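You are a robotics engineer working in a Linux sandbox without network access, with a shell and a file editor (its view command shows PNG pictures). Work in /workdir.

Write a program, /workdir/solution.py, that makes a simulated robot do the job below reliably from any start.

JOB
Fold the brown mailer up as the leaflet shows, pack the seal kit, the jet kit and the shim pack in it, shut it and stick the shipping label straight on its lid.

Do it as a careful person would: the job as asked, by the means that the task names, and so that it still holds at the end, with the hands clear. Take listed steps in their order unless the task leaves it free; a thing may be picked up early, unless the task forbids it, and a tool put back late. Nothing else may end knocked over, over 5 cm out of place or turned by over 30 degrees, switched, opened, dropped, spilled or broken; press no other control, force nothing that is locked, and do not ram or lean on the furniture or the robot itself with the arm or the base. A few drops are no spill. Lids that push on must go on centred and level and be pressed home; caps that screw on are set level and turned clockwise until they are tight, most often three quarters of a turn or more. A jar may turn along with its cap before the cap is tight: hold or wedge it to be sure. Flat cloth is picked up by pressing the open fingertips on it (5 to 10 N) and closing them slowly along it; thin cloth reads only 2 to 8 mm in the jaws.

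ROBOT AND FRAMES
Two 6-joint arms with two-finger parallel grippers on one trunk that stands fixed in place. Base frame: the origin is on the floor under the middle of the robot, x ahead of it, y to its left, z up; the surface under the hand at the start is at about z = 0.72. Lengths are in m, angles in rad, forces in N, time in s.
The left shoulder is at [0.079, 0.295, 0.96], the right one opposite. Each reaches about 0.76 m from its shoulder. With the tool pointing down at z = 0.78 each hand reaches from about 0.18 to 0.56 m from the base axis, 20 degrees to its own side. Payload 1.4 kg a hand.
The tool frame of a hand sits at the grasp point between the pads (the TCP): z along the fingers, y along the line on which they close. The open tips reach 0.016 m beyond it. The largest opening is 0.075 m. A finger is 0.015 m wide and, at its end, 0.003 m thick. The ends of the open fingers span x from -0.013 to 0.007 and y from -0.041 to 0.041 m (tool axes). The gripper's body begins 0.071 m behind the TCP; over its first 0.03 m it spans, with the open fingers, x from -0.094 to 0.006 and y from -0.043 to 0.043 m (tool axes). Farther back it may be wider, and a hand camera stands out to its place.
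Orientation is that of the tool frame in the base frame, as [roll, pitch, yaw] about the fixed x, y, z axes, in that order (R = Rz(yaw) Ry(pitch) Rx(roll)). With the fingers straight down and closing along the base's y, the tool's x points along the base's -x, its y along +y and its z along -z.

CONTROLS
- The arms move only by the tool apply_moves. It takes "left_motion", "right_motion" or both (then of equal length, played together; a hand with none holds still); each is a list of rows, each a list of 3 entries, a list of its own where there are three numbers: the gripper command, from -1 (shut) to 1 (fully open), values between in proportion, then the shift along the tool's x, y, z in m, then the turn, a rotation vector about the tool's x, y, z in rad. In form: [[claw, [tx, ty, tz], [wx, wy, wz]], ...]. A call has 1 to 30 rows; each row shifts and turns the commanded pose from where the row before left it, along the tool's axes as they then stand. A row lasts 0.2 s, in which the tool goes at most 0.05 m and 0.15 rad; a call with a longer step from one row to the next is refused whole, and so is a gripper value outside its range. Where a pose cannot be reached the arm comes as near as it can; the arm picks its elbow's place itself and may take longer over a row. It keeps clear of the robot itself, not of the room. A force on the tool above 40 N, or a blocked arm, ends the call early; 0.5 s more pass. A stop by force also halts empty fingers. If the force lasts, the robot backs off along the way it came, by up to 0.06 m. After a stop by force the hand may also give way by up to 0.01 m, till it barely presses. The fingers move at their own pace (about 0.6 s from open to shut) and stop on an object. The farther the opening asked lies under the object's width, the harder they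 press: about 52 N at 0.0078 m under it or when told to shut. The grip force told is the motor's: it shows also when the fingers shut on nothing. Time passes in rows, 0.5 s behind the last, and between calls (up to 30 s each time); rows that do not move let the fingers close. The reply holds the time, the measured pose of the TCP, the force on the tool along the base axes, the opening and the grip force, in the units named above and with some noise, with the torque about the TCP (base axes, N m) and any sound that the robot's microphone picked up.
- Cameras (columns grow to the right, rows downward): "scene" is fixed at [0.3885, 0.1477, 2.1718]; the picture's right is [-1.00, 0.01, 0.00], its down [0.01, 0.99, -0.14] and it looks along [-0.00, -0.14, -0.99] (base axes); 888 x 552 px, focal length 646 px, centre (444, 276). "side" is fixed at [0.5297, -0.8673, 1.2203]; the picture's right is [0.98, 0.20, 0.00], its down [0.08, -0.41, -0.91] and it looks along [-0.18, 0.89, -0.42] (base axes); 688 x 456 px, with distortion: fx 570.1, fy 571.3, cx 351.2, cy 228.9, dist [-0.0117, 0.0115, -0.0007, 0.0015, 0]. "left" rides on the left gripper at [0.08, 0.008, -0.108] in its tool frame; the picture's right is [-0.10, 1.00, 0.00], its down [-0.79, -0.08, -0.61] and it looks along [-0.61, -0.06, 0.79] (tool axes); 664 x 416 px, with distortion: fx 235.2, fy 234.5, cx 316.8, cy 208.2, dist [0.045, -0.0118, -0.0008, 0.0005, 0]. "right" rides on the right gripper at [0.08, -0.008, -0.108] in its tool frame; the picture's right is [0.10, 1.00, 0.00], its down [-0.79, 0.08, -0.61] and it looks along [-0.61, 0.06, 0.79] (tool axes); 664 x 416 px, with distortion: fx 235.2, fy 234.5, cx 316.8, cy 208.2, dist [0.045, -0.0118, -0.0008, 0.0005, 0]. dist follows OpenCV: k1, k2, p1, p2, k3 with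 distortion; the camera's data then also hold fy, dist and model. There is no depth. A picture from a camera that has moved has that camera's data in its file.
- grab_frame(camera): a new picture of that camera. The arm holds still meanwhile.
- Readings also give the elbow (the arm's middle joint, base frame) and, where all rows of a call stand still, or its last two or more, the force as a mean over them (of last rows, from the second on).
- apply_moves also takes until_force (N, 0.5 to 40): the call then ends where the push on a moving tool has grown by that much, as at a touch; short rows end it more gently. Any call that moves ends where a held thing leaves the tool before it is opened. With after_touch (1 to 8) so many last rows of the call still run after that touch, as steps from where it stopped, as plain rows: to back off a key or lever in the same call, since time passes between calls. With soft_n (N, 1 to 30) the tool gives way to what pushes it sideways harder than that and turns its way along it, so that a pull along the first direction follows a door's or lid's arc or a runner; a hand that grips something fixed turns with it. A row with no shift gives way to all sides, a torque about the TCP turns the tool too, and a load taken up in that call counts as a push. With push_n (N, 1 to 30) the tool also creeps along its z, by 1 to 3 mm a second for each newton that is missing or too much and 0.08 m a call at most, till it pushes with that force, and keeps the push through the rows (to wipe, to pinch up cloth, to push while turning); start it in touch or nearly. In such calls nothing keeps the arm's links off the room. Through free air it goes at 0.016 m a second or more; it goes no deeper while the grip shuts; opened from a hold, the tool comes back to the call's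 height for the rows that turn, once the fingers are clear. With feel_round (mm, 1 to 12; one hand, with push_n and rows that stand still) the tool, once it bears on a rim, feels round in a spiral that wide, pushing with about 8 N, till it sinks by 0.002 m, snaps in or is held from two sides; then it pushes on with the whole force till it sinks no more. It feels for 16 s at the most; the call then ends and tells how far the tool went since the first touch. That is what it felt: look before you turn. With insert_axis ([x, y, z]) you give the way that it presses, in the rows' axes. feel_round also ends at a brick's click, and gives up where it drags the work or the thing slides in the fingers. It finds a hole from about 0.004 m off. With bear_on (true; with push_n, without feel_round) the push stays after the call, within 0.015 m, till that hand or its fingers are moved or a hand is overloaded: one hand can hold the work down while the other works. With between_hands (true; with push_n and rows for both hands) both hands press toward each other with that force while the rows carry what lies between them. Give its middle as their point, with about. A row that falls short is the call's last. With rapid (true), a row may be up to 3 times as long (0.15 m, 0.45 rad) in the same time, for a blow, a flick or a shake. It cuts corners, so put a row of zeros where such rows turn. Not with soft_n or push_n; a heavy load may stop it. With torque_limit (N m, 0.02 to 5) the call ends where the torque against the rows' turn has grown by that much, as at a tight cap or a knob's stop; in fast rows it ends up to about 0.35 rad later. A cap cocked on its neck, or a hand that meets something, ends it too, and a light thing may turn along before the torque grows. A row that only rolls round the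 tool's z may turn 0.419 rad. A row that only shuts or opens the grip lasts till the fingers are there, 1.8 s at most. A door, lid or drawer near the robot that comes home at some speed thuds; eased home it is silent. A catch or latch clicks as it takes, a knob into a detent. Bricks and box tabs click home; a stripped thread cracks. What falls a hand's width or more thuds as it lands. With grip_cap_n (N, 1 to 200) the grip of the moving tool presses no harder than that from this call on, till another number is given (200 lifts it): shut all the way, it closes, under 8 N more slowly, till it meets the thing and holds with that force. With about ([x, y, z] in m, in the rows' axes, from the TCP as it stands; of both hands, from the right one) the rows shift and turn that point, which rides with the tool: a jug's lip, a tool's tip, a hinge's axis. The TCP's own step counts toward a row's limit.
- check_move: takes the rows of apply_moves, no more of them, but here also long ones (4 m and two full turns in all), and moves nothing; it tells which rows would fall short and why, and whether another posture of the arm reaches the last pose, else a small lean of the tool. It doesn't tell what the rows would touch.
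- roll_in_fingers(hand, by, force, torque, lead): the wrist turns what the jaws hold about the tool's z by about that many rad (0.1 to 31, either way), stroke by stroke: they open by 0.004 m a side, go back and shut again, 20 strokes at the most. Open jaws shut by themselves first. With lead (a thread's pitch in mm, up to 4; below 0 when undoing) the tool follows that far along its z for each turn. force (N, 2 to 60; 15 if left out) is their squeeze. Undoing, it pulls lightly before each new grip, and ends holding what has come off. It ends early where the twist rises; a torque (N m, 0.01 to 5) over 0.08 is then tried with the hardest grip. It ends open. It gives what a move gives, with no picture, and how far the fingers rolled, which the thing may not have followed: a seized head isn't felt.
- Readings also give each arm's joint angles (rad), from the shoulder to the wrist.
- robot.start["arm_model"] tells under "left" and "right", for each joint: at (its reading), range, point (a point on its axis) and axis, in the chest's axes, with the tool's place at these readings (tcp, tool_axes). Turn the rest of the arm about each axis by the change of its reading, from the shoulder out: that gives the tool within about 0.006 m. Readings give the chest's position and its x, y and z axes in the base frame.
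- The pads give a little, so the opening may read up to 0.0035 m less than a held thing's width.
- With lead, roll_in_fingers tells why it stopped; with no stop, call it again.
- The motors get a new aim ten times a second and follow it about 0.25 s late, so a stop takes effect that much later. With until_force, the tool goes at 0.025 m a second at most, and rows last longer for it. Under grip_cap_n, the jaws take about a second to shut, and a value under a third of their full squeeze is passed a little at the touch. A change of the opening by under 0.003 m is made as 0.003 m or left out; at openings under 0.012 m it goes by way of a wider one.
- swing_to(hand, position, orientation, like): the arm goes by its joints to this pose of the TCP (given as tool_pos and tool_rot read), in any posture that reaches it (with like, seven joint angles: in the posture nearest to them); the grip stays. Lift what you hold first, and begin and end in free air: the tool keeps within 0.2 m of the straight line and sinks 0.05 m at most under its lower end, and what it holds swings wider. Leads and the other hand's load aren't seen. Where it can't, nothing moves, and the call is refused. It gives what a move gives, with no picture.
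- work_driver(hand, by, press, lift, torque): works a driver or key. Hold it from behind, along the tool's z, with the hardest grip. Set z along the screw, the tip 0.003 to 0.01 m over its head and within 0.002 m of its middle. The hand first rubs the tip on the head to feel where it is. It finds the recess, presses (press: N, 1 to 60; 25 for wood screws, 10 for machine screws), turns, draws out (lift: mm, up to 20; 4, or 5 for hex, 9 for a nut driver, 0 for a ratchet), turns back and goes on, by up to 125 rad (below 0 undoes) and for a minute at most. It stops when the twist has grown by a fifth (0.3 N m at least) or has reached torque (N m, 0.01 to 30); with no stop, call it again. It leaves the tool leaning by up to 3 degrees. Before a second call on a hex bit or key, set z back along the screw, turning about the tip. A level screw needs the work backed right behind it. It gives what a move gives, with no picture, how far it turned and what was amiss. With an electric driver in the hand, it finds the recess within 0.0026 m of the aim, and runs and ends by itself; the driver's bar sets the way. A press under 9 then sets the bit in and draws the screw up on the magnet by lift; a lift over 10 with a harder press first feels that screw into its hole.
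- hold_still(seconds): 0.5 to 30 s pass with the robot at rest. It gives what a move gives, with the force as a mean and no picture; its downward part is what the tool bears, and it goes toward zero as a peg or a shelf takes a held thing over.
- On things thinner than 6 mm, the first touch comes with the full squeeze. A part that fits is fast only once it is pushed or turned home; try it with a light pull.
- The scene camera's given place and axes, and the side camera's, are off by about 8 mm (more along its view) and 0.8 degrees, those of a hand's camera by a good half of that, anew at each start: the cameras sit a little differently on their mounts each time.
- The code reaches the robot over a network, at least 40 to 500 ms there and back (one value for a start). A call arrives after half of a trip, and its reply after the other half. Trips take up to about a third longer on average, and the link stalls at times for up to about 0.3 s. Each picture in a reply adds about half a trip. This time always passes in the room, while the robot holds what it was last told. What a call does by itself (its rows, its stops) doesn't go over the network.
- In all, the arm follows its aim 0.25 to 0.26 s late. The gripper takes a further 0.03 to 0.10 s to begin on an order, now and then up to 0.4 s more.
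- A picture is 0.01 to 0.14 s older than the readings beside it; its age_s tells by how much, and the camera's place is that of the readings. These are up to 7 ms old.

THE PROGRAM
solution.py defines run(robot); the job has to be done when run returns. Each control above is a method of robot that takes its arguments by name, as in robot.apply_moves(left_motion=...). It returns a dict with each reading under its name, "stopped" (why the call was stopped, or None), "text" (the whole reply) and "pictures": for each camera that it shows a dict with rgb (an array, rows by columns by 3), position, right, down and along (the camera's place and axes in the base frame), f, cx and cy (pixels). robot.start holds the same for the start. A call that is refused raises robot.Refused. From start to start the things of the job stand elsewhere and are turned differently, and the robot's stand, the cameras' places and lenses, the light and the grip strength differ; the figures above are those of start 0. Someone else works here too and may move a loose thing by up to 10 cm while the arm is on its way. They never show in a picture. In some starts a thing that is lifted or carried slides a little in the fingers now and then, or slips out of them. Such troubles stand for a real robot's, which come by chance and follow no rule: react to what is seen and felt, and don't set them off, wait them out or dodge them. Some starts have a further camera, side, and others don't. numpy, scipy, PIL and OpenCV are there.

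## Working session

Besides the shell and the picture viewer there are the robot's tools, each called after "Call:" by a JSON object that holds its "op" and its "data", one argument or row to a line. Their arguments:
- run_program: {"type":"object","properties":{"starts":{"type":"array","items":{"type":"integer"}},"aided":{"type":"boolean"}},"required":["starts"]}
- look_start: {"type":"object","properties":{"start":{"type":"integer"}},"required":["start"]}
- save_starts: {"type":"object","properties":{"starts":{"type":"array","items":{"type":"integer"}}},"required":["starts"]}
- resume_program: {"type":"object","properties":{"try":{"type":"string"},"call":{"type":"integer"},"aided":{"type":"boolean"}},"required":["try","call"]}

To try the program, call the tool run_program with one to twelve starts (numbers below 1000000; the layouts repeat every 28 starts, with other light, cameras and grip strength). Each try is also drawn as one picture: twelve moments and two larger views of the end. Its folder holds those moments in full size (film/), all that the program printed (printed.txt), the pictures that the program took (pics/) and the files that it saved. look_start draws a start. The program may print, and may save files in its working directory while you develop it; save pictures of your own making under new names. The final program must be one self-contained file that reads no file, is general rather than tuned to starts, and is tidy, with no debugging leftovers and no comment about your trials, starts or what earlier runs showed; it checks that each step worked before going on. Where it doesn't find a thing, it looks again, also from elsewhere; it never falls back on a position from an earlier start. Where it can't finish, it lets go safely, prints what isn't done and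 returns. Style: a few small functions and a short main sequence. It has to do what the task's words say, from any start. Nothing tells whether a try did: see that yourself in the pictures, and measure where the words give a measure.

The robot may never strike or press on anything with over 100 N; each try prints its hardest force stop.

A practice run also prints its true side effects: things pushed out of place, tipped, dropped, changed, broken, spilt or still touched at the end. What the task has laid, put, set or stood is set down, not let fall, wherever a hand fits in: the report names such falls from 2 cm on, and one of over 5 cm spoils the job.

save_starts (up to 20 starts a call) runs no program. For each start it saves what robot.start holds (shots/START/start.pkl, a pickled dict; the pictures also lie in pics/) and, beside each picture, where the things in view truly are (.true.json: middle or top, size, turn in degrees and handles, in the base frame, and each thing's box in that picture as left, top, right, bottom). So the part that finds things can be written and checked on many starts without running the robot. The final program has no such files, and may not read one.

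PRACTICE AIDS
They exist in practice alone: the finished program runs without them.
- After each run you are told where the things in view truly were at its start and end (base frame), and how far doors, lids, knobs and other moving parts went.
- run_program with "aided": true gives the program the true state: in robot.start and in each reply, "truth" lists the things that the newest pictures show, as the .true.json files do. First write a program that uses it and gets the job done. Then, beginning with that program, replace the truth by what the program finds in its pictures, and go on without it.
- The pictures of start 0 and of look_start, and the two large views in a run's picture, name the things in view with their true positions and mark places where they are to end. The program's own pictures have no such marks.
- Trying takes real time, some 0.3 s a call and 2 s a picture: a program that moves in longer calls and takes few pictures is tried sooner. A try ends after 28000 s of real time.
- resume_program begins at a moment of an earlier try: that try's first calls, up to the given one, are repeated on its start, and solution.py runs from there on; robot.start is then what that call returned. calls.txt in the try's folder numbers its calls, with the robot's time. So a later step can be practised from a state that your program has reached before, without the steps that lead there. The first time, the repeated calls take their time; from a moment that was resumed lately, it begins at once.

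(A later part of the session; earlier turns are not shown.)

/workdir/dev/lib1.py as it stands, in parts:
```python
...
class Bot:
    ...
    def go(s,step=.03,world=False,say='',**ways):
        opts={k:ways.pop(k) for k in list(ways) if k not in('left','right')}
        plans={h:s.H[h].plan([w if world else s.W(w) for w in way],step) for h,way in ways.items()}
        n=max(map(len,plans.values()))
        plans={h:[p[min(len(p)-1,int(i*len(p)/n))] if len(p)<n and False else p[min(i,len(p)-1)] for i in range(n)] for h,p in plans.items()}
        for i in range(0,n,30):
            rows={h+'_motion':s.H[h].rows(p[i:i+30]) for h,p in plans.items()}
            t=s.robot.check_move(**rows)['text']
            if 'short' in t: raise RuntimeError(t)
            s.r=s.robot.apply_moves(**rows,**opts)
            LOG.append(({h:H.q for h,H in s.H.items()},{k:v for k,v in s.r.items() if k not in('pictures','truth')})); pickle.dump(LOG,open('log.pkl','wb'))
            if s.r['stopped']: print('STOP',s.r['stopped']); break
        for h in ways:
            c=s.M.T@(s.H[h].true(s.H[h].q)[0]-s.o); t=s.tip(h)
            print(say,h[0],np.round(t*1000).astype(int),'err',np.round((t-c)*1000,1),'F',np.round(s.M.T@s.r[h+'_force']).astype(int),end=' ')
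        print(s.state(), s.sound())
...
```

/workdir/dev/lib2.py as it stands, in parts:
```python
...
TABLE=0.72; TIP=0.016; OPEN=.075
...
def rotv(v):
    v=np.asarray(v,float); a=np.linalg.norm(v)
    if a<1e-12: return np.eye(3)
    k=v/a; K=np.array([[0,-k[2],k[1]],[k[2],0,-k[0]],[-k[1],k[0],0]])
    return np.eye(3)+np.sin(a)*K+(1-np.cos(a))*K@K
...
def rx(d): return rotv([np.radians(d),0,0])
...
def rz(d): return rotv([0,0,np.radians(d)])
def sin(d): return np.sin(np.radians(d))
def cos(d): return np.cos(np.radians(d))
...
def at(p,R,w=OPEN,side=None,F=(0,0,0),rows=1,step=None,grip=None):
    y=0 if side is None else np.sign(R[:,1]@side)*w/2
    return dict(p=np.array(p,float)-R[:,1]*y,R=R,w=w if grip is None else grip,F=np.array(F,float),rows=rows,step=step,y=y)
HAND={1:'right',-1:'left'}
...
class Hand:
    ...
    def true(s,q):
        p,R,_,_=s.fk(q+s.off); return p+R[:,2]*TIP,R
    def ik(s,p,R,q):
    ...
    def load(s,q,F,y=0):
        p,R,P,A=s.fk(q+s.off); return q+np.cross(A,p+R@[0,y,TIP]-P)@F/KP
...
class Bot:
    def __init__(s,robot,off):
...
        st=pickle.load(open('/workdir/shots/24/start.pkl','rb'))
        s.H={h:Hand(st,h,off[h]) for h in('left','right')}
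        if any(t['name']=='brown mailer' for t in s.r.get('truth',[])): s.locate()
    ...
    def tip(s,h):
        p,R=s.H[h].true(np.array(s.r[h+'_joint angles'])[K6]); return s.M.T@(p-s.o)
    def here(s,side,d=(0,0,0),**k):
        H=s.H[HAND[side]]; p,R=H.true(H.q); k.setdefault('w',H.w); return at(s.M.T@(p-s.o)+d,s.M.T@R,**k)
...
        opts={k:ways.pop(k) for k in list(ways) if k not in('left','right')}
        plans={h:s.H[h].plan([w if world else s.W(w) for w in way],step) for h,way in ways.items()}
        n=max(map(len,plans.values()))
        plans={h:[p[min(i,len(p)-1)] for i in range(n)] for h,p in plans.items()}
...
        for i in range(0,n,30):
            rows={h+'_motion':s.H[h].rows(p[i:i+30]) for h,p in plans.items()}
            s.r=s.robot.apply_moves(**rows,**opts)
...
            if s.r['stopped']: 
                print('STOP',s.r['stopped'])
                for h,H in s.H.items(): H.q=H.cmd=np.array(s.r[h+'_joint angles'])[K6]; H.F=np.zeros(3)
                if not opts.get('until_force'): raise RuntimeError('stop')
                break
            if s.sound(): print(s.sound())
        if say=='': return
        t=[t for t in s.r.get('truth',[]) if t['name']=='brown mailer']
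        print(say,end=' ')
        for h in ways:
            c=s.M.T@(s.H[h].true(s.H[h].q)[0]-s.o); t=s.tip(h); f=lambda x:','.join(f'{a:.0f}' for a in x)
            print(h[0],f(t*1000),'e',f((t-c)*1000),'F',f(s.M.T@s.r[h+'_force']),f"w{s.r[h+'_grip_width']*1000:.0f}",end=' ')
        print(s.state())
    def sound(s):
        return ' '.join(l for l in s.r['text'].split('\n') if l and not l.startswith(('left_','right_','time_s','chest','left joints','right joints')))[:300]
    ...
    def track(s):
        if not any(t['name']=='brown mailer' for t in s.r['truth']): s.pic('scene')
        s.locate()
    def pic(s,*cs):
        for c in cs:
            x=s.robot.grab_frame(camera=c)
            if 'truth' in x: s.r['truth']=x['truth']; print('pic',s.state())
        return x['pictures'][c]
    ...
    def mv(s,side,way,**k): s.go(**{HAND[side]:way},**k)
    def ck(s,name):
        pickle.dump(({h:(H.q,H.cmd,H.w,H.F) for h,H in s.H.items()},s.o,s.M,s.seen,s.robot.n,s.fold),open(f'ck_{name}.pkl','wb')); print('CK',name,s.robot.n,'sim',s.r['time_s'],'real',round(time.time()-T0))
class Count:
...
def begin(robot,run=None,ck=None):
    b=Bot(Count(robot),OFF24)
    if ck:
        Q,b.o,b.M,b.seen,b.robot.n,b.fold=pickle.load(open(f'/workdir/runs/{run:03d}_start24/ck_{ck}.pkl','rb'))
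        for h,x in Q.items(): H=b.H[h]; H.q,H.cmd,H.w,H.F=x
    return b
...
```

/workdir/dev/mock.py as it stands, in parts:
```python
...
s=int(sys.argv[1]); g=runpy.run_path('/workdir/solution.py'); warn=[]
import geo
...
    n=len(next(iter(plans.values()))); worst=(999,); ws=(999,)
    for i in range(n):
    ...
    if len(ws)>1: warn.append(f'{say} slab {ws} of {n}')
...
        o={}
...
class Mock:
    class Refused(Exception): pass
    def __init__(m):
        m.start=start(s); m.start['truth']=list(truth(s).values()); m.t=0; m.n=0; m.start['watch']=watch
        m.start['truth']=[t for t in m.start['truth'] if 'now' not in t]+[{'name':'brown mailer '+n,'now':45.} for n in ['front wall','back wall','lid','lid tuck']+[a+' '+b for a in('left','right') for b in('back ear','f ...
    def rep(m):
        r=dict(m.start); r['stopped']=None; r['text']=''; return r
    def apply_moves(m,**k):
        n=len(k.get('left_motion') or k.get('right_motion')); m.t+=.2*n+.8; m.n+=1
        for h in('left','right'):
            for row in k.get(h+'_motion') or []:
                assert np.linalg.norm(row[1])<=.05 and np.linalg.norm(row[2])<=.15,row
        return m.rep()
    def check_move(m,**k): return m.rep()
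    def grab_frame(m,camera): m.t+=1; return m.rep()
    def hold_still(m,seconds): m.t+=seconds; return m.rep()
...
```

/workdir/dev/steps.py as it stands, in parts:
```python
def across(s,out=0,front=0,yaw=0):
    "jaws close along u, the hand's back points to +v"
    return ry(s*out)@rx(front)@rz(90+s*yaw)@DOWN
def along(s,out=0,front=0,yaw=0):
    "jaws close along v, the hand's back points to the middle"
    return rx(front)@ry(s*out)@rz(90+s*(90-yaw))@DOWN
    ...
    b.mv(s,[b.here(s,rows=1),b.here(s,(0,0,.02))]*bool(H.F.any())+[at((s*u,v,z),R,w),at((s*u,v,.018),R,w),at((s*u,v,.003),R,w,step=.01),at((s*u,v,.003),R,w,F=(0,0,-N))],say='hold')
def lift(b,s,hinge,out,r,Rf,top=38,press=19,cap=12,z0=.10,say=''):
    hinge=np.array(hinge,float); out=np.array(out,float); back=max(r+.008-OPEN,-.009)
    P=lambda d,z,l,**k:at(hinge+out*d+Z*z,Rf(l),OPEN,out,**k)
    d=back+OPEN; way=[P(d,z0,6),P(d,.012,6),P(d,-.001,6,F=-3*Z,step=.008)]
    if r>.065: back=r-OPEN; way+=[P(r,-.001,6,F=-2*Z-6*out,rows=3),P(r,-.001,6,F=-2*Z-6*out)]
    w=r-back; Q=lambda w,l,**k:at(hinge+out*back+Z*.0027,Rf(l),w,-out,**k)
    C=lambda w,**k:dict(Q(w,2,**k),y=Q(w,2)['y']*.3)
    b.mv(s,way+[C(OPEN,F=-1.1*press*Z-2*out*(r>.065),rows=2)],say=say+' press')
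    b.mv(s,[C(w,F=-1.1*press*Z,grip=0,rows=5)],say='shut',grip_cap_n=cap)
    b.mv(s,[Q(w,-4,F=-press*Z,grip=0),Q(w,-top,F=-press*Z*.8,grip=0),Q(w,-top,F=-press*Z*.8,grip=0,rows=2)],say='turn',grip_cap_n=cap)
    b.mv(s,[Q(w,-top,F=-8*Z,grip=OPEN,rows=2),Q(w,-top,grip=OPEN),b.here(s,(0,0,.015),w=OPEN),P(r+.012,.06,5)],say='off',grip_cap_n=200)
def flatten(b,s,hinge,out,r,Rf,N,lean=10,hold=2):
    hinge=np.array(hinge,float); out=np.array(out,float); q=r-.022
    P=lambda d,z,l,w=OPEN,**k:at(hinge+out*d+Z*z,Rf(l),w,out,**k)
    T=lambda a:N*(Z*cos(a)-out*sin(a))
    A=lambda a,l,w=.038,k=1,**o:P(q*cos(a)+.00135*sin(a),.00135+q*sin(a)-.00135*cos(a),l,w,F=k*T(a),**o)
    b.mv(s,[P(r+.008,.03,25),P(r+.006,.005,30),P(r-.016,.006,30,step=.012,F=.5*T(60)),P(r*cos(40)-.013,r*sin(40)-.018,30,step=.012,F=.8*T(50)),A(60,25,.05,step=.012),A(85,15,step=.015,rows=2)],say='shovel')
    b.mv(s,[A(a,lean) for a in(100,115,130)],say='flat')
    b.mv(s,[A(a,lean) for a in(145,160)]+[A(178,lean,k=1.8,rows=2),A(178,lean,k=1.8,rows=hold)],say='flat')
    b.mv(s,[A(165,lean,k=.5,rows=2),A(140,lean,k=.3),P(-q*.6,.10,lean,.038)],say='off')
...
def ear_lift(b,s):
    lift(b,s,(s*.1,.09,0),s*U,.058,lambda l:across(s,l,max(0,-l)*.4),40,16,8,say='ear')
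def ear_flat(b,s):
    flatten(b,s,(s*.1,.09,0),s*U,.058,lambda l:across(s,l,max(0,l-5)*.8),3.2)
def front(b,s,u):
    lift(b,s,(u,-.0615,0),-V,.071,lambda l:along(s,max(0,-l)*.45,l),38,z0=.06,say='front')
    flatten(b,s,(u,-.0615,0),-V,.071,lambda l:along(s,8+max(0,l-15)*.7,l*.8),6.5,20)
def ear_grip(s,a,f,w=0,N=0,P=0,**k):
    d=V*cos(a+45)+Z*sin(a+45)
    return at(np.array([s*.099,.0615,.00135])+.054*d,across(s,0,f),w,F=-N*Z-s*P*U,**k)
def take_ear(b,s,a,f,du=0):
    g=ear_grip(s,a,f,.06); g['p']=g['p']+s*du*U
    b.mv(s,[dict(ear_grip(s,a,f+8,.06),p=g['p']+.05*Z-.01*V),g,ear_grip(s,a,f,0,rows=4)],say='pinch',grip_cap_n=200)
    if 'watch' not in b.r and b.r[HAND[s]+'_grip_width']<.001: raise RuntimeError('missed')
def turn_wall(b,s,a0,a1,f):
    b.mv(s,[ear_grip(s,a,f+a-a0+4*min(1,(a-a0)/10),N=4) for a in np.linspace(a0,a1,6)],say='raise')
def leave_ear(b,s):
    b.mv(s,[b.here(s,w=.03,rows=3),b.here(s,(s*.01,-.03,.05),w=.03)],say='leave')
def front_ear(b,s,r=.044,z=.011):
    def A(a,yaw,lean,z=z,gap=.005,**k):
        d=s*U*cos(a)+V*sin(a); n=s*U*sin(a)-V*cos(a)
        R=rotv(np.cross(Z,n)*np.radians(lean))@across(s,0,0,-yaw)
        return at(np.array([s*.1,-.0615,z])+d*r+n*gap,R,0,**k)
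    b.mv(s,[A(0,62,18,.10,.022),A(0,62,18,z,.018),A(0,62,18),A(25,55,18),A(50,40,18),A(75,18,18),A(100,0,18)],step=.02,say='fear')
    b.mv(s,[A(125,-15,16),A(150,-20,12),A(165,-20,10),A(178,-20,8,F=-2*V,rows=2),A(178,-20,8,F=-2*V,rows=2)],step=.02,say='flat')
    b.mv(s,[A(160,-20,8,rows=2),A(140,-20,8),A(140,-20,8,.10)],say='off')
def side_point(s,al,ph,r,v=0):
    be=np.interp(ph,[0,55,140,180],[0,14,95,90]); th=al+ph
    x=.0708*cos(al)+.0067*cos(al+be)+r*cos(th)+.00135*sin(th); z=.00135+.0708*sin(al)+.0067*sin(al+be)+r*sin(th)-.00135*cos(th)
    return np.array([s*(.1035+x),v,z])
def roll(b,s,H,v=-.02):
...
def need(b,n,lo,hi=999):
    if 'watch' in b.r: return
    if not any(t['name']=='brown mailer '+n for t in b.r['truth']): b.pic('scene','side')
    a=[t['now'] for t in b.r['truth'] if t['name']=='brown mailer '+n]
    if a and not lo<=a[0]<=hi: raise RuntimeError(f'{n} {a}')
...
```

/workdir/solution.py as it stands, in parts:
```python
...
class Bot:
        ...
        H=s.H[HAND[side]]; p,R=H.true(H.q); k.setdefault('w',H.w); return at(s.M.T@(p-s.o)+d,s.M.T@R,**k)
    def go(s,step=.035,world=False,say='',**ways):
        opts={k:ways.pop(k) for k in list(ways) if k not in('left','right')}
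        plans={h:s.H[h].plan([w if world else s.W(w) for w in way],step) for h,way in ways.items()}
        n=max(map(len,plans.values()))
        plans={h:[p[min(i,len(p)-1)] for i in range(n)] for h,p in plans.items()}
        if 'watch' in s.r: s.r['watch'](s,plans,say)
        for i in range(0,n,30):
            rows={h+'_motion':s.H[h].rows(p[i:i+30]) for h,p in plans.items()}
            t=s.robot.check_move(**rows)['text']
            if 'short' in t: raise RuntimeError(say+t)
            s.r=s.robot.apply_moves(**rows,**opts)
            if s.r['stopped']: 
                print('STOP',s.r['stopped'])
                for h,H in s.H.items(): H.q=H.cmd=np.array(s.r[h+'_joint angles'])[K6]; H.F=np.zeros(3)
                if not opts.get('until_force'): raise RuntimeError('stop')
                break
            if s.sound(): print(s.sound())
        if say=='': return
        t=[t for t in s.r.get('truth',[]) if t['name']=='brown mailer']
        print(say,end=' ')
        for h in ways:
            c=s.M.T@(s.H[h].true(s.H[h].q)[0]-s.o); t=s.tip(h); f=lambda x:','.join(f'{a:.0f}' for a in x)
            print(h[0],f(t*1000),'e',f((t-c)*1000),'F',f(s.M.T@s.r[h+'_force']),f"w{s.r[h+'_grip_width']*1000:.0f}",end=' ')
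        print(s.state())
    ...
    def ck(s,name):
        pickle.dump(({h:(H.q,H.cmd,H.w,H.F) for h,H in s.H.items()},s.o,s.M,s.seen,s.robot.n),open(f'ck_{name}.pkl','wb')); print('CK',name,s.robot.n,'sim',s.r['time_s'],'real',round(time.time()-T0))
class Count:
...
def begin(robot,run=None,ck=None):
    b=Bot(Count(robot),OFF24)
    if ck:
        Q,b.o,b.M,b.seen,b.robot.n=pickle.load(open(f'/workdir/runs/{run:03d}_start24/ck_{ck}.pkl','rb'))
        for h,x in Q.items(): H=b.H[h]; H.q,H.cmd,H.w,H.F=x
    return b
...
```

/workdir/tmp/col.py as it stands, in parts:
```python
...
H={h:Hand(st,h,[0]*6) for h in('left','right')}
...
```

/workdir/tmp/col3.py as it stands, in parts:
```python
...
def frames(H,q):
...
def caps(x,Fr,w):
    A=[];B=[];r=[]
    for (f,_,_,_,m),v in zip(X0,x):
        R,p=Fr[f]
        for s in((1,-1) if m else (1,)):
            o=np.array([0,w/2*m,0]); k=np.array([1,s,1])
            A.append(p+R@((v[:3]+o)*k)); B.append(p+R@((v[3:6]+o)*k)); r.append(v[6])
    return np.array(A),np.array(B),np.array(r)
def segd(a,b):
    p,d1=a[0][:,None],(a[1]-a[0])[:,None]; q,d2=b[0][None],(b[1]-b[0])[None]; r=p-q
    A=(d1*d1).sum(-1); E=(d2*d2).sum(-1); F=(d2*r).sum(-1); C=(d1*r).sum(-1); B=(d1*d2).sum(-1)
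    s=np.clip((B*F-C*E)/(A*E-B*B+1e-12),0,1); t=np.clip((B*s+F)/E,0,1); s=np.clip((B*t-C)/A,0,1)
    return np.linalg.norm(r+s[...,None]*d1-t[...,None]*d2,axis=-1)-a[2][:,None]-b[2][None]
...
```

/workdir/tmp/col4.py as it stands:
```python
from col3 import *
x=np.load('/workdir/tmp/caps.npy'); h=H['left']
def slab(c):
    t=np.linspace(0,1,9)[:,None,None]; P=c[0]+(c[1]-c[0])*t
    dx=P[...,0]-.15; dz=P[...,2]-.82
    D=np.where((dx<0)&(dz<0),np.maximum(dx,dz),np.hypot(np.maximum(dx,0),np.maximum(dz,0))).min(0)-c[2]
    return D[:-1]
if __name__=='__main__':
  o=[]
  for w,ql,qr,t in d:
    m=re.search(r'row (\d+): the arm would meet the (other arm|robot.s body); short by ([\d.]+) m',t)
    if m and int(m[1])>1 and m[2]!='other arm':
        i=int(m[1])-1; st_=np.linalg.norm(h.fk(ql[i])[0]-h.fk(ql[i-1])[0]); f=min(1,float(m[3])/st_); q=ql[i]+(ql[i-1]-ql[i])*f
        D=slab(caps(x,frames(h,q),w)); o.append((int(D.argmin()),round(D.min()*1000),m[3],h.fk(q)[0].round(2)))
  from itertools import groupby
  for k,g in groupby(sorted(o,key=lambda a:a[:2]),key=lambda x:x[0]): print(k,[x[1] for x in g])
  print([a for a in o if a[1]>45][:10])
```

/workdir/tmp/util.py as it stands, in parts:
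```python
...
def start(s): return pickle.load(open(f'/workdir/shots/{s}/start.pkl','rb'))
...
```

```bash
cd /workdir && cat > dev/card.py <<'E'
def both(half): return half+[(-u,v) for u,v in half[::-1]]
PANELS={'base':(None,U,0,both([(.1035,-.0615),(.1035,.0615)])),
 'front wall':('base',-V,.0615,both([(.1,-.1325),(.1,-.0615)])),
 'back wall':('base',V,.0615,both([(.1,.0615),(.1,.1326)])),
 'lid':('back wall',V,.1326,both([(.0915,.1326),(.0915,.2515)])),
 'tuck flap':('lid',V,.2515,both([(.0873,.2515),(.0873,.298),(.085,.307),(.079,.3135),(.069,.316)]))}
for s_,n_ in HAND.items():
    for m_,par_,d_,o_ in[('front ear','front wall',.1,[(.1,-.13),(.134,-.13),(.158,-.116),(.158,-.0645),(.1,-.0645)]),
      ('back ear','back wall',.1,[(.1,.0645),(.158,.0645),(.158,.116),(.134,.13),(.1,.13)]),
      ('outer wall','base',.1035,[(.1035,-.0625),(.1743,-.0625),(.1743,.0625),(.1035,.0625)]),
      ('wall top',n_+' outer wall',.1743,[(.1743,-.0595),(.181,-.0595),(.181,.0595),(.1743,.0595)]),
      ('inner wall',n_+' wall top',.181,[(.181,-.0595),(.2505,-.056),(.2505,.056),(.181,.0595)]),
      ('lid wing','lid',.0915,[(.0915,.1345),(.11,.1405),(.125,.15),(.141,.167),(.154,.187),(.154,.223),(.0915,.2435)])]:
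        PANELS[n_+' '+m_]=(par_,s_*U,d_,[(s_*u,v) for u,v in o_][::s_])
def panel(name,fold):
    parent,out,d,_=PANELS[name]
    if parent is None: return np.eye(3),Z*.00135
    R,t=panel(parent,fold); T=rotv(np.cross(out,Z)*np.radians(fold.get(name,0)))
    return R@T,t+R@(out*d-T@out*d)
def on(name,fold,u,v,z=0):
    R,t=panel(name,fold); return t+R@[u,v,z]
E
cat > tmp/geo.py <<'E'
import sys; sys.path[:0]=['/workdir/tmp','/workdir/dev']
import numpy as np, cv2
from lib2 import *
exec(open('/workdir/dev/card.py').read())
from col3 import caps, frames, segd
from col4 import slab
X=np.load('/workdir/tmp/caps.npy')
def box(x,y,h,d=.008):
    g=[np.linspace(a,b,max(2,int((b-a)/d)+1)) for a,b in(x,y,h)]; P=np.stack(np.meshgrid(*g),-1).reshape(-1,3)
    return P[np.any([(P[:,i]==g[i][0])|(P[:,i]==g[i][-1]) for i in range(3)],0)]*[1,1,-1]
RIG={'body':box((-.094,.006),(-.043,.043),(.087,.11)),'motor':box((-.075,-.015),(-.03,.03),(.11,.16)),'cam':np.r_[box((.068,.098),(-.022,.022),(.122,.152)),box((-.01,.07),(-.01,.01),(.135,.15))]}
def hand(w):
    o={'tip':[],'fing':[]}
    for h in np.arange(0,.086,.003):
        t=np.interp(h,[0,.025,.07],[.003,.007,.023]); x0=np.interp(h,[0,.055,.072,.085],[-.008,-.062,-.105,-.105])
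        for x in np.linspace(x0,.004,int((.004-x0)/.005)+2):
            for y in(w/2,min(w/2+t,.046)): o['tip' if h<.026 else 'fing']+=[(x,y,-h),(x,-y,-h)]
    return {**{k:np.array(v) for k,v in o.items()},**RIG}
_H={}
def cloud(H,q,w,o=np.zeros(3),M=np.eye(3)):
    w=round(w,3)
    if w not in _H: _H[w]=hand(w)
    p,R=H.true(q); out={k:(p+P@R.T-o)@M for k,P in _H[w].items()}
    A,B,r=caps(X,frames(H,q+H.off),w); out['wrist']=(np.concatenate([A[8:13]+(B[8:13]-A[8:13])*t for t in np.linspace(0,1,7)])-o)@M
    return out
def pdist(P,name,fold):
    R,t=panel(name,fold); Q=(P-t)@R; O=np.array(PANELS[name][3]); E=np.roll(O,-1,0)-O
    D=Q[:,None,:2]-O[None]; s=np.clip((D*E).sum(-1)/(E*E).sum(-1),0,1); d=np.linalg.norm(D-s[...,None]*E,axis=-1).min(1)
    c=E[:,0]*D[...,1]-E[:,1]*D[...,0]; ins=(c>=0).all(1)|(c<=0).all(1)
    return np.hypot(np.where(ins,0,d),Q[:,2])-.00135
ab=lambda n:''.join(w[0] for w in n.split()) if ' ' in n else n
def clear(C,fold,lim=.006,skip=()):
    o={}
    for k,P in C.items():
        m=.033 if k=='wrist' else 0
        for n in PANELS:
            if n in skip: continue
            d=pdist(P,n,fold).min()-m
            if d<lim: o[k+':'+ab(n)]=round(d*1000)
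        if P[:,2].min()-m<lim and k!='tip': o[k+':table']=round((P[:,2].min()-m)*1000)
    return o
def armarm(Hs,qs,ws):
    c=[caps(X,frames(H,q),w) for H,q,w in zip(Hs,qs,ws)]; D=segd(*c); return D.min(),np.unravel_index(D.argmin(),D.shape)
def slabd(H,q,w): return slab(caps(X,frames(H,q),w)).min()
def view(Cs,fold,az,el,size=420,sc=900,c=(0,0,.09)):
    R=rx(el-90)@rz(az); im=np.full((size,size,3),255,np.uint8); f=lambda P:(((np.asarray(P)-c)@R.T)[...,:2]*[sc,-sc]+size/2).astype(np.int32)
    for n,(_,_,_,O) in PANELS.items(): cv2.polylines(im,[f([on(n,fold,*p) for p in O])],True,(20,90,160),1,cv2.LINE_AA)
    for C,col in zip(Cs,[(0,0,200),(200,0,0)]):
        for k,P in C.items():
            for a in f(P[::(1 if k=='wrist' else 2)]): cv2.circle(im,tuple(map(int,a)),int(.033*sc) if k=='wrist' else 0,tuple(min(255,x+(170 if k=='wrist' else 0)) for x in col),1)
    return im
def arms(s=24):
    st=pickle.load(open(f'/workdir/shots/{s}/start.pkl','rb')); return {k:Hand(st,h,[0]*6) for k,h in HAND.items()}
def solve(H,w,o,M=rz(-90),q=None):
    q,e=H.ik(o+M@w['p'],M@w['R'],H.q if q is None else q); return q,e
E
python3 - <<'E'
import re
p='/workdir/dev/mock.py'; t=open(p).read()
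t=t.replace("def watch(b,plans,say):\n","import geo\ndef watch(b,plans,say,f0,f1):\n    card(b,plans,say,f0,f1)\n")
t=t.replace("class Mock:","""def card(b,plans,say,f0,f1):
    for h,p in plans.items():
        o={}
        for i in sorted(set(range(len(p)-1,-1,-2))):
            f={k:f0.get(k,0)+(f1[k]-f0.get(k,0))*(i+1)/len(p) for k in f1}
            C=geo.cloud(b.H[h],p[i][0],max(p[i][2],.003),b.o,b.M); C.pop('tip')
            for k,d in geo.clear(C,f,.005).items(): o[k]=min(o.get(k,(99,)),(d,i))
        if o: warn.append(f'{say} {h[0]}/{len(p)} '+' '.join(f'{k}={d}@{i}' for k,(d,i) in o.items()))
class Mock:""")
open(p,'w').write(t)
p='/workdir/dev/lib2.py'; t=open(p).read()
t=t.replace("def go(s,step=.035,world=False,say='',**ways):","def go(s,step=.035,world=False,say='',fold={},**ways):")
t=t.replace("        if 'watch' in s.r: s.r['watch'](s,plans,say)\n","        f0=dict(s.fold); s.fold.update(fold)\n        if 'watch' in s.r: s.r['watch'](s,plans,say,f0,s.fold)\n")
t=t.replace("s.robot=robot; s.r=robot.start; s.seen={}","s.robot=robot; s.r=robot.start; s.seen={}; s.fold={}")
t=t.replace("s.o,s.M,s.seen,s.robot.n),open","s.o,s.M,s.seen,s.robot.n,s.fold),open").replace("Q,b.o,b.M,b.seen,b.robot.n=pickle","Q,b.o,b.M,b.seen,b.robot.n,b.fold=pickle")
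t=t.replace("""            t=s.robot.check_move(**rows)['text']
            if 'short' in t: raise RuntimeError(say+t)
            s.r=s.robot.apply_moves(**rows,**opts)
""","""            s.r=s.robot.apply_moves(**rows,**opts)
            if 'short' in s.r['text']: raise RuntimeError(say+s.r['text'][-400:]+s.sound())
""")
open(p,'w').write(t)
E
sed -i 's#cat dev/lib2.py dev/steps.py#cat dev/lib2.py dev/card.py dev/steps.py#' dev/mk
cat > tmp/a.py <<'E'
from geo import *
exec(open('/workdir/dev/steps.py').read())
A=arms(); o=np.array([.38,0,.72])
fold={'back wall':43,'left back ear':93,'right back ear':93,'left inner wall':15,'right inner wall':15}
res=[]
# holder L, shovel R
def shov(u,a,out,l,yaw,r=.052):
    return at(np.array([u,-.0615-r*cos(a)-.00135*sin(a),.00135+r*sin(a)]),along(1,out,l,yaw),0)
for hu in(-.03,-.05):
 for hl in(15,25,32):
  for hy in(0,20,40):
   for hf in (0,-10):
    h=at((hu,.033,.003),along(-1,hl,hf,hy),.04); qh,e=solve(A[-1],h,o)
    if e>1e-3: continue
    C=cloud(A[-1],qh,.04,o,rz(-90)); C.pop('tip'); ch=clear(C,{**fold,'front wall':115},.005,('base',))
    if ch: continue
    for su in (.02,.04):
     for so in(15,30):
      for sy in(0,-20,20):
        d=[];sl=[];cl={}
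        for a,l in[(30,24),(60,22),(90,18),(115,16)]:
            q,e=solve(A[1],shov(su,a,so,l,sy),o)
            if e>1e-3: d.append(-1); break
            d.append(armarm([A[-1],A[1]],[qh,q],[.04,0])[0]); sl.append(slabd(A[1],q,0))
        res.append((round(min(d)*1000),round(min(sl+[1])*1000),round(su-hu,3),hu,hl,hy,hf,su,so,sy))
for lev in(.05,.07,.09):
    for r in sorted([r for r in res if r[2]==lev],reverse=True)[:5]: print(r)
E
cd tmp && time python3 a.py
```

```text
(71, 16, 0.05, -0.03, 25, 20, -10, 0.02, 30, -20)
(66, 29, 0.05, -0.03, 25, 20, -10, 0.02, 30, 0)
(64, 16, 0.05, -0.03, 15, 20, -10, 0.02, 30, -20)
(62, 16, 0.05, -0.03, 32, 0, -10, 0.02, 30, -20)
(60, 16, 0.05, -0.03, 25, 20, 0, 0.02, 30, -20)
(82, 16, 0.07, -0.03, 25, 20, -10, 0.04, 30, -20)
(75, 28, 0.07, -0.03, 25, 20, -10, 0.04, 30, 0)
(75, 16, 0.07, -0.03, 15, 20, -10, 0.04, 30, -20)
(70, 16, 0.07, -0.03, 32, 0, -10, 0.04, 30, -20)
(69, 16, 0.07, -0.03, 15, 40, 0, 0.04, 30, -20)
(60, 16, 0.09, -0.05, 15, 0, -10, 0.04, 30, -20)
(52, 7, 0.09, -0.05, 15, 0, -10, 0.04, 15, -20)
(49, 28, 0.09, -0.05, 15, 0, -10, 0.04, 30, 0)
(41, 39, 0.09, -0.05, 15, 0, -10, 0.04, 30, 20)
(41, 16, 0.09, -0.05, 15, 0, 0, 0.04, 30, -20)
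real	0m3.706s
user	0m3.423s
sys	0m0.150s
```

```bash
cd /workdir && python3 - <<'E'
p='/workdir/dev/steps.py'; t=open(p).read()
i=t.index("def front_ear"); j=t.index("def side_point")
t=t[:i]+'''def pinch(name,fold,u,v,toward,back,w=0,z=0,**k):
    R,t=panel(name,fold); zz=np.array(toward,float); x=-np.array(back,float)
    return at(t+R@[u,v,z],R@np.c_[x,np.cross(zz,x),zz],w,**k)
def rise(b,s,z=.14,w=None):
    H=b.H[HAND[s]]; h=b.here(s); k={} if w is None else dict(w=w)
    return [b.here(s,rows=2)]*bool(H.F.any())+[b.here(s,(0,0,max(z-h['p'][2],.01)),**k)]
def press(b,s,u,v,R,w,N=18,z=.12):
    b.mv(s,rise(b,s,z)+[at((u,v,z),R,w),at((u,v,.018),R,w),at((u,v,.003),R,w,step=.01),at((u,v,.003),R,w,F=(0,0,-N))],say='hold')
def drag(b,s,x,y,yaw=-90,N=6,u=0,v=0):
    R=across(s); press(b,s,u,v,R,OPEN,N)
    M=b.M.T@rz(yaw); o=b.M.T@(np.array([x,y,TABLE])-b.o)
    b.mv(s,[at(o+M@[u,v,.003],M@R,F=-N*Z,step=.015,rows=4),at(o+M@[u,v,.003],M@R,F=-N*Z,rows=2)],say='drag')
    b.mv(s,rise(b,s,.14),say='up'); b.track()
def front_ear(b,s,fw=80,top=162,r=.038):
    n=HAND[s]+' front ear'; G=lambda a,w=0,d=.018,**k:pinch(n,{'front wall':fw,n:a},s*(.1+r),-.13+d,V,s*U,w,**k)
    b.mv(s,rise(b,s)+[G(24,.06,-.06,z=-.008),G(24,.06,z=-.008)],say='ear')
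    b.mv(s,[G(24,rows=4)],say='pinch',fold={n:24})
    b.mv(s,[G(a,F=-1.5*Z) for a in np.linspace(24,top,11)]+[G(top,rows=8)],say='twist',fold={n:top})
    b.mv(s,[G(a) for a in np.linspace(top,95,5)],say='back',fold={n:92})
    b.mv(s,[G(95,.03,rows=3),G(95,.03,-.05)],say='off')
'''+t[j:]
i=t.index("def front(b"); j=t.index("def ear_grip")
t=t[:i]+'''def front(b,s,u):
    lift(b,s,(u,-.0615,0),-V,.071,lambda l:along(s,max(0,-l)*.45,l),38,z0=.06,say='front'); b.fold['front wall']=15
    b.mv(s,[at((u+s*.04,-.14,.07),along(s,30,15,10))]); press(b,-s,-s*.02,.03,along(-s,25,-5,20),.044)
    flatten(b,s,(u,-.0615,0),-V,.074,lambda l:along(s,30,l*.8,10),6.5,20,14); b.fold['front wall']=80
'''+t[j:]
t=t.replace("for a in np.linspace(a0,a1,6)],say='raise')","for a in np.linspace(a0,a1,6)],say='raise',fold={'back wall':a1})")
t=t.replace("max(0,l-5)*.8),3.2)","max(0,l-5)*.8),3.2); b.fold[HAND[s]+' back ear']=93")
open(p,'w').write(t)
E
dev/mk <<'E'
def away(b,s,z=.13): b.mv(s,rise(b,s,z)+[at((s*.19,.02,z),across(s,15,15),.06)],say='away')
def run(robot):
    b=begin(robot)
    away(b,1,.2); drag(b,-1,.33,0,u=-.03,v=.05)
    b.mv(-1,[at((-.14,.04,.14),across(-1,6))])
    for s in(1,-1):
        ear_lift(b,s); press(b,-s,-s*.06,.06,along(-s,22),OPEN,20)
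        ear_flat(b,s); need(b,HAND[s]+' back ear',70); away(b,s); away(b,-s); b.track()
    b.ck('a')
    take_ear(b,1,0,0); turn_wall(b,1,0,48,0); b.track()
    take_ear(b,-1,46,4,.012); leave_ear(b,1); turn_wall(b,-1,46,90,4); away(b,1); b.track()
    b.mv(-1,[ear_grip(-1,a,4+a-46,N=4) for a in(80,70,60,50)],say='lower',fold={'back wall':48}); leave_ear(b,-1); away(b,-1); b.ck('b')
    drag(b,1,.38,0,u=.0,v=-.01)
    front(b,1,.015); need(b,'front wall',70); b.ck('c')
    for s in(1,-1):
        away(b,s); b.track(); press(b,-s,-s*.06,.02,along(-s,22,0,20),.06,12)
        front_ear(b,s); away(b,s); away(b,-s)
    b.pic('side','scene'); b.ck('d')
E
```

```text
turn arm-arm (14, 6, 3, 12) of 9
off arm-arm (11, 1, 3, 12) of 11
raise r/11 fing:rbe=2@0
pinch l/9 fing:lbe=0@6
raise l/11 fing:lid=3@0 fing:lbe=0@2 fing:llw=3@0
lower l/8 fing:lbe=0@1
 slab (20, 4, 0) of 5
shovel r/11 fing:fw=4@4
shovel arm-arm (16, 10, 10, 5) of 11
shovel slab (21, 2, 0) of 11
flat arm-arm (4, 2, 5, 3) of 3
flat arm-arm (6, 0, 5, 3) of 18
off arm-arm (-5, 2, 5, 3) of 5
hold l/15 fing:lbe=-1@10 body:lbe=2@12
twist arm-arm (7, 17, 10, 8) of 29
back arm-arm (7, 3, 10, 8) of 13
away l/16 fing:lbe=-1@1 body:lbe=2@1
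hold r/18 fing:rbe=-1@13 body:rbe=2@15 wrist:rbe=-1@15
twist arm-arm (2, 19, 9, 12) of 29
back arm-arm (2, 1, 9, 12) of 13
away r/16 fing:rbe=-1@1 body:rbe=2@1 wrist:rbe=-1@1
mock time 192 calls 67
```

```bash
cd /workdir && python3 - <<'E'
p='/workdir/dev/steps.py'; t=open(p).read()
t=t.replace("press(b,-s,-s*.02,.03,along(-s,25,-5,20),.044)","press(b,-s,-s*.035,.027,along(-s,22,-5,45),.044)")
t=t.replace("def pinch(","def away(b,s,z=.13): b.mv(s,rise(b,s,z)+[at((s*.2,.02,z),across(s,15,15),.06)],say='away')\ndef pinch(")
open(p,'w').write(t)
E
dev/mk <<'E'
def run(robot):
    b=begin(robot)
    away(b,1,.2); drag(b,-1,.33,0,u=-.03,v=.05); away(b,-1)
    for s in(1,-1):
        ear_lift(b,s); press(b,-s,-s*.06,.06,along(-s,22),OPEN,20)
        ear_flat(b,s); need(b,HAND[s]+' back ear',70); away(b,s); away(b,-s); b.track()
    b.ck('a')
    take_ear(b,1,0,0); turn_wall(b,1,0,48,0); b.track()
    take_ear(b,-1,46,4,.012); leave_ear(b,1); turn_wall(b,-1,46,90,4); away(b,1); b.track()
    b.mv(-1,[ear_grip(-1,a,4+a-46,N=4) for a in(80,70,60,50)],say='lower',fold={'back wall':48}); leave_ear(b,-1); away(b,-1); b.ck('b')
    drag(b,1,.40,0,u=.0,v=-.01)
    if 'watch' in b.r: b.o[:2]=.4,0; b.M=rz(-90)
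    front(b,1,.015); need(b,'front wall',70); b.ck('c')
    for s in(1,-1):
        away(b,s); b.track(); press(b,-s,-s*.142,-.01,across(-s,0,10),.055,12)
        front_ear(b,s); away(b,s); away(b,-s)
    b.pic('side','scene'); b.ck('d')
E
```

```text
raise r/11 fing:rbe=2@0
pinch l/9 fing:lbe=0@6
raise l/11 fing:lid=3@0 fing:lbe=0@2 fing:llw=3@0
lower l/8 fing:lbe=0@1
drag r/6 fing:lid=4@3
up r/6 fing:lid=4@1
hold l/14 fing:lid=-1@11 fing:lbe=-1@9 body:lbe=1@11 fing:bw=1@11 body:lid=5@11
shovel r/11 fing:fw=4@4
flat arm-arm (13, 2, 5, 3) of 3
flat arm-arm (11, 0, 5, 3) of 18
off arm-arm (11, 1, 5, 3) of 5
hold l/19 fing:bw=-1@0 fing:lid=-1@0 fing:lbe=-1@0 fing:llw=1@0 body:lid=-1@0 body:lbe=2@0
away l/9 fing:lbe=-1@0
hold r/11 fing:rfe=-1@6 fing:rbe=-1@8
away r/9 fing:rfe=-1@0 fing:rbe=-1@0
mock time 189 calls 67
```

```bash
cd /workdir && cat > tmp/a.py <<'E'
from geo import *
import itertools
exec(open('/workdir/dev/steps.py').read())
A=arms(); o=np.array([.40,0,.72])
fold={'back wall':45,'left back ear':95,'right back ear':95,'left inner wall':15,'right inner wall':15}
def shov(u,a,out,l,yaw,w=.038,r=.052):
    return at(np.array([u,-.0615-r*cos(a)-.00135*sin(a),.00135+r*sin(a)]),along(1,out,l,yaw),w,-V)
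Hs=[]
for hu,hv,hl,hy,hf in itertools.product((-.02,-.035,-.05),(.015,.03),(12,22,30),(-20,0,20,40),(0,-10)):
    h=at((hu,hv,.003),along(-1,hl,hf,hy),.044); qh,e=solve(A[-1],h,o)
    if e>1e-3: continue
    C=cloud(A[-1],qh,.044,o,rz(-90)); C.pop('tip')
    if not clear(C,{**fold,'front wall':130},.006,('base',)): Hs.append((qh,hu,hv,hl,hy,hf))
res=[]
for su,so,sy in itertools.product((.0,.015,.03,.045),(20,30),(-15,0,15)):
    Q=[solve(A[1],shov(su,a,so,l,sy,w),o) for a,l,w in[(20,24,.075),(60,20,.05),(100,16,.038),(130,16,.038)]]
    if max(e for q,e in Q)>1e-3: continue
    sl=min(slabd(A[1],q,.075) for q,e in Q)
    for qh,*hp in Hs: res.append((round(min(armarm([A[-1],A[1]],[qh,q],[.044,.075])[0] for q,e in Q)*1000),round(sl*1000),round(su-hp[0],3),hp,su,so,sy))
print(len(Hs))
for lev in(.035,.05,.065):
    for r in sorted([r for r in res if r[2]==lev and r[1]>28],reverse=True)[:4]: print(r)
E
cd tmp && time python3 a.py
```

```text
23
(10, 71, 0.035, [-0.02, 0.03, 30, 0, -10], 0.015, 30, 15)
(8, 73, 0.035, [-0.035, 0.03, 30, -20, -10], 0.0, 30, 15)
(8, 71, 0.035, [-0.02, 0.03, 30, -20, -10], 0.015, 30, 15)
(8, 56, 0.035, [-0.035, 0.03, 22, 20, 0], 0.0, 30, -15)
(25, 70, 0.05, [-0.02, 0.03, 30, 0, -10], 0.03, 30, 15)
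(23, 71, 0.05, [-0.035, 0.03, 30, -20, -10], 0.015, 30, 15)
(23, 70, 0.05, [-0.02, 0.03, 30, -20, -10], 0.03, 30, 15)
(12, 76, 0.05, [-0.02, 0.03, 30, 0, -10], 0.03, 20, 15)
(37, 69, 0.065, [-0.02, 0.03, 30, 0, -10], 0.045, 30, 15)
(34, 70, 0.065, [-0.035, 0.03, 30, -20, -10], 0.03, 30, 15)
(34, 69, 0.065, [-0.02, 0.03, 30, -20, -10], 0.045, 30, 15)
(27, 75, 0.065, [-0.02, 0.03, 30, 0, -10], 0.045, 20, 15)
real	0m6.056s
user	0m6.154s
sys	0m0.070s
```

```bash
cd /workdir && python3 - <<'E'
p='/workdir/dev/steps.py'; t=open(p).read()
t=t.replace("press(b,-s,-s*.035,.027,along(-s,22,-5,45),.044)","press(b,-s,-s*.02,.028,along(-s,30,-10),.044)").replace("along(s,30,l*.8,10),6.5","along(s,30,l*.8,15),6.5").replace("along(s,30,15,10))]","along(s,30,15,15))]")
t=t.replace("    b.mv(s,rise(b,s,.14),say='up'); b.track()","""    b.mv(s,rise(b,s,.14),say='up')
    if 'watch' in b.r: [t for t in b.r['truth'] if t['name']=='brown mailer'][0].update(centre=[x,y,.721],yaw=yaw)
    b.track()""")
open(p,'w').write(t)
p='/workdir/dev/main.py'; t=open(p).read()
t=t.replace("    if 'watch' in b.r: b.o[:2]=.4,0; b.M=rz(-90)\n","").replace("front(b,1,.015)","front(b,1,.03)").replace("drag(b,1,.40,0,u=.0,v=-.01)","drag(b,1,.38,0,u=.0,v=-.02)")
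open('/tmp/m.py','w').write(t)
E
dev/mk < /tmp/m.py
```

```text
raise r/11 fing:rbe=2@0
pinch l/9 fing:lbe=0@6
raise l/11 fing:lid=3@0 fing:lbe=0@2 fing:llw=3@0
raise slab (25, 10, 7) of 11
lower l/8 fing:lbe=0@1
lower slab (32, 0, 7) of 8
drag r/6 fing:lid=-1@3
up r/6 fing:lid=-1@1
 slab (32, 4, 0) of 5
shovel arm-arm (19, 11, 5, 2) of 12
shovel slab (29, 2, 9) of 12
hold l/26 fing:lbe=-1@23
away l/9 fing:lbe=-1@0
hold r/11 fing:rfe=-1@6 fing:rbe=-1@8
away r/9 fing:rfe=-1@0 fing:rbe=-1@0
mock time 192 calls 67
```

```bash
cd /workdir && sed -i 's/press(b,-s,-s\*.142,-.01,across(-s,0,10),.055,12)/press(b,-s,-s*.151,-.01,across(-s,0,10),.04,12)/; s/drag(b,-1,.33,0,/drag(b,-1,.345,0,/' /tmp/m.py && dev/mk < /tmp/m.py
```

```text
raise r/11 fing:rbe=2@0
pinch l/9 fing:lbe=0@6
raise l/11 fing:lid=3@0 fing:lbe=0@2 fing:llw=3@0
lower l/8 fing:lbe=0@1
drag r/6 fing:lid=4@3
up r/6 fing:lid=4@1
 slab (32, 4, 0) of 5
shovel arm-arm (19, 11, 5, 2) of 12
shovel slab (29, 2, 9) of 12
mock time 192 calls 67
```

Call:
{"op": "run_program", "data": {
  "starts": [24],
  "aided": true
}}

```text
start 24: the program crashed; ended at 43 s after 14 calls; force stops 0; side effects: post box is still touched; post box back is still touched; picture: runs/043_start24/film.png
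truly, at the start (base frame, m): brown mailer middle [0.377, -0.019, 0.721], turned -99.0 degrees; seal kit middle [0.435, 0.419, 0.74], turned -98.0 degrees; brown mailer inside top [0.381, -0.02, 0.723], turned -99.0 degrees; jet kit middle [0.593, 0.397, 0.74], turned -98.0 degrees; shim pack middle [0.514, 0.408, 0.74], turned -98.0 degrees; shipping label middle [0.529, -0.328, 0.795], turned -68.0 degrees; label feeder middle [0.564, -0.314, 0.757], turned -68.0 degrees; brown mailer right inner wall middle [0.344, -0.233, 0.721], turned to 0.0 degrees (shut 90.0, open 0.0); brown mailer right wall top middle [0.35, -0.195, 0.721], turned to 0.0 degrees (shut 90.0, open 0.0); brown mailer right outer wall middle [0.356, -0.157, 0.721], turned to 0.0 degrees (shut 90.0, open 0.0); brown mailer right back ear middle [0.452, -0.16, 0.721], turned to 0.0 degrees (shut 90.0, open 0.0); brown mailer right lid wing middle [0.55, -0.166, 0.721], turned to 0.0 degrees (shut 90.0, open 0.0); brown mailer right front ear middle [0.263, -0.131, 0.721], turned to -0.0 degrees (shut 90.0, open 0.0); parts order board middle [0.512, 0.398, 0.734], turned 172.0 degrees; brown mailer left inner wall middle [0.41, 0.194, 0.721], turned to 0.0 degrees (shut 90.0, open 0.0)
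truly, at the end (base frame, m): brown mailer middle [0.364, -0.014, 0.722], turned -97.0 degrees; seal kit middle [0.435, 0.419, 0.74], turned -98.0 degrees; brown mailer inside top [0.368, -0.015, 0.723], turned -97.0 degrees; jet kit middle [0.593, 0.397, 0.74], turned -98.0 degrees; shim pack middle [0.514, 0.408, 0.74], turned -98.0 degrees; shipping label middle [0.529, -0.328, 0.795], turned -68.0 degrees; brown mailer left back ear middle [0.473, 0.102, 0.722], turned to 0.0 degrees (shut 90.0, open 0.0); brown mailer back wall middle [0.46, -0.025, 0.721], turned to -0.0 degrees (shut 90.0, open 0.0); brown mailer left outer wall middle [0.38, 0.124, 0.721], turned to 0.0 degrees (shut 90.0, open 0.0); brown mailer left wall top middle [0.384, 0.163, 0.722], turned to 0.0 degrees (shut 90.0, open 0.0); brown mailer right back ear middle [0.444, -0.152, 0.722], turned to 0.0 degrees (shut 90.0, open 0.0); brown mailer left lid wing middle [0.569, 0.081, 0.722], turned to 0.0 degrees (shut 90.0, open 0.0); brown mailer lid middle [0.555, -0.036, 0.721], turned to 0.0 degrees (shut 90.0, open 0.0); brown mailer left inner wall middle [0.389, 0.201, 0.722], turned to 0.0 degrees (shut 90.0, open 0.0); brown mailer left front ear middle [0.283, 0.124, 0.722], turned to 0.0 degrees (shut 90.0, open 0.0); brown mailer right lid wing middle [0.541, -0.154, 0.722], turned to 0.0 degrees (shut 90.0, open 0.0)
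truly, parts that move: brown mailer right inner wall turns from 90 (shut) to 0 (open) degrees: 0 at the start, 0 to 0 on the way, 0 at the end; brown mailer right wall top turns from 90 (shut) to 0 (open) degrees: 0 at the start, 0 to 0 on the way, 0 at the end; brown mailer right outer wall turns from 90 (shut) to 0 (open) degrees: 0 at the start, 0 to 0 on the way, 0 at the end; brown mailer right back ear turns from 90 (shut) to 0 (open) degrees: 0 at the start, 0 to 0.1 on the way, 0 at the end; brown mailer right lid wing turns from 90 (shut) to 0 (open) degrees: 0 at the start, 0 to 0 on the way, 0 at the end; brown mailer right front ear turns from 90 (shut) to 0 (open) degrees: -0 at the start, -0 to -0 on the way, -0 at the end; brown mailer left inner wall turns from 90 (shut) to 0 (open) degrees: 0 at the start, 0 to 0 on the way, 0 at the end; brown mailer back wall turns from 90 (shut) to 0 (open) degrees: -0 at the start, -0 to -0 on the way, -0 at the end
away r 202,21,199 e 2,1,-1 F 1,6,1 w60 M0,0,1/0/0
hold l -30,50,1 e 0,0,-2 F -3,-3,7 w75 M0,0,1/0/0
drag l -44,30,2 e 8,20,-1 F 2,5,4 w75 M-4,-13,1/2/0
up l -53,9,135 e -2,-1,-5 F 2,2,-2 w75 M-5,-14,2/3/0
away l -200,19,128 e 0,-1,-2 F -0,1,1 w60 M0,0,2/0/0
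ear press r 130,89,-4 e 2,-1,-5 F 3,-4,16 w75 M0,0,2/0/0
shut r 129,88,-5 e 5,-2,-6 F 3,0,15 w71 M1,0,2/-1/0
turn r 107,86,3 e -10,-4,-21 F 3,-2,9 w4 M3,0,2/-1/0
off r 133,88,61 e 0,-2,-2 F -2,2,-2 w75 M2,0,2/-1/0
hold l -63,55,0 e -3,-5,-3 F 1,2,19 w75 M2,0,2/-1/0
shovel r 67,91,51 e -19,1,9 F 3,-5,-0 w38 M2,0,2/-1/0
flat r 48,90,33 e -12,-0,0 F 2,-4,0 w38 M2,0,2/-1/0
flat r 49,83,3 e 4,-7,-4 F 2,-2,4 w38 M2,0,1/-1/0
off r 60,87,100 e 0,-3,-4 F -0,-2,-1 w38 M2,0,2/-1/0
Traceback (most recent call last):
  File "solution.py", line 274, in run
    ear_flat(b,s); need(b,HAND[s]+' back ear',70); away(b,s); away(b,-s); b.track()
                   ~~~~^^^^^^^^^^^^^^^^^^^^^^^^^^
  File "solution.py", line 261, in need
    if a and not lo<=a[0]<=hi: raise RuntimeError(f'{n} {a}')
                               ^^^^^^^^^^^^^^^^^^^^^^^^^^^^^^
RuntimeError: right back ear [0.0]
```

```bash
cd /workdir
python3 - <<'E'
p='/workdir/dev/steps.py'; t=open(p).read()
i=t.index("def lift("); j=t.index("def flatten")
t=t[:i]+'''def lift(b,s,hinge,out,r,Rf,top=38,press=19,cap=12,z0=.10,say=''):
    hinge=np.array(hinge,float); out=np.array(out,float); w=min(OPEN,r+.008); back=r-w
    P=lambda d,z,l,**k:at(hinge+out*d+Z*z,Rf(l),w,out,**k)
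    b.mv(s,[P(r+.008,z0,6),P(r+.008,.012,6),P(r+.008,-.001,6,F=-3*Z,step=.008),P(r,-.001,6,F=-2*Z-6*out,rows=3),P(r,-.001,6,F=-2*Z-6*out)],say=say+' push')
    if 'watch' not in b.r: d=(b.tip(HAND[s])-P(r,0,6)['p'])@out; b.o=b.o+b.M@out*d
    Q=lambda l,**k:at(hinge+out*back+Z*.0027,Rf(l),w,-out,**k)
    C=lambda **k:dict(Q(2,**k),y=Q(2)['y']*.3)
    b.mv(s,[P(r,-.001,6,F=-2*Z-2*out),C(F=-1.1*press*Z-2*out,rows=2),C(F=-1.1*press*Z-2*out,grip=0,rows=5)],say='shut',grip_cap_n=cap)
    b.mv(s,[Q(-4,F=-press*Z,grip=0),Q(-top,F=-press*Z*.8,grip=0),Q(-top,F=-press*Z*.8,grip=0,rows=2)],say='turn',grip_cap_n=cap)
    b.mv(s,[Q(-top,F=-8*Z,grip=OPEN,rows=2),Q(-top,grip=OPEN),b.here(s,(0,0,.015),w=OPEN),dict(P(r+.012,.06,5),w=OPEN)],say='off',grip_cap_n=200)
'''+t[j:]
t=t.replace("40,16,8,say='ear'","40,19,11,say='ear'")
t=t.replace("F=-N*Z,step=.015,rows=4),at(o+M@[u,v,.003],M@R,F=-N*Z,rows=2)]","F=F,step=.015,rows=4),at(o+M@[u,v,.003],M@R,F=F,rows=2)]")
t=t.replace("o=b.M.T@(np.array([x,y,TABLE])-b.o)\n","o=b.M.T@(np.array([x,y,TABLE])-b.o); d=o+M@[u,v,0]-[u,v,0]; F=-N*Z+4*d/(np.linalg.norm(d)+.002)\n")
open(p,'w').write(t)
E
sed -i 's/ear_lift(b,s); press/ear_lift(b,s); b.track(); press/' /tmp/m.py; dev/mk < /tmp/m.py
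```

```text
raise r/11 fing:rbe=2@0
pinch l/9 fing:lbe=0@6
raise l/11 fing:lid=3@0 fing:lbe=0@2 fing:llw=3@0
lower l/8 fing:lbe=0@1
drag r/6 fing:lid=4@3
up r/6 fing:lid=4@1
 slab (32, 4, 0) of 5
shovel arm-arm (19, 11, 5, 2) of 12
shovel slab (29, 2, 9) of 12
mock time 194 calls 67
```

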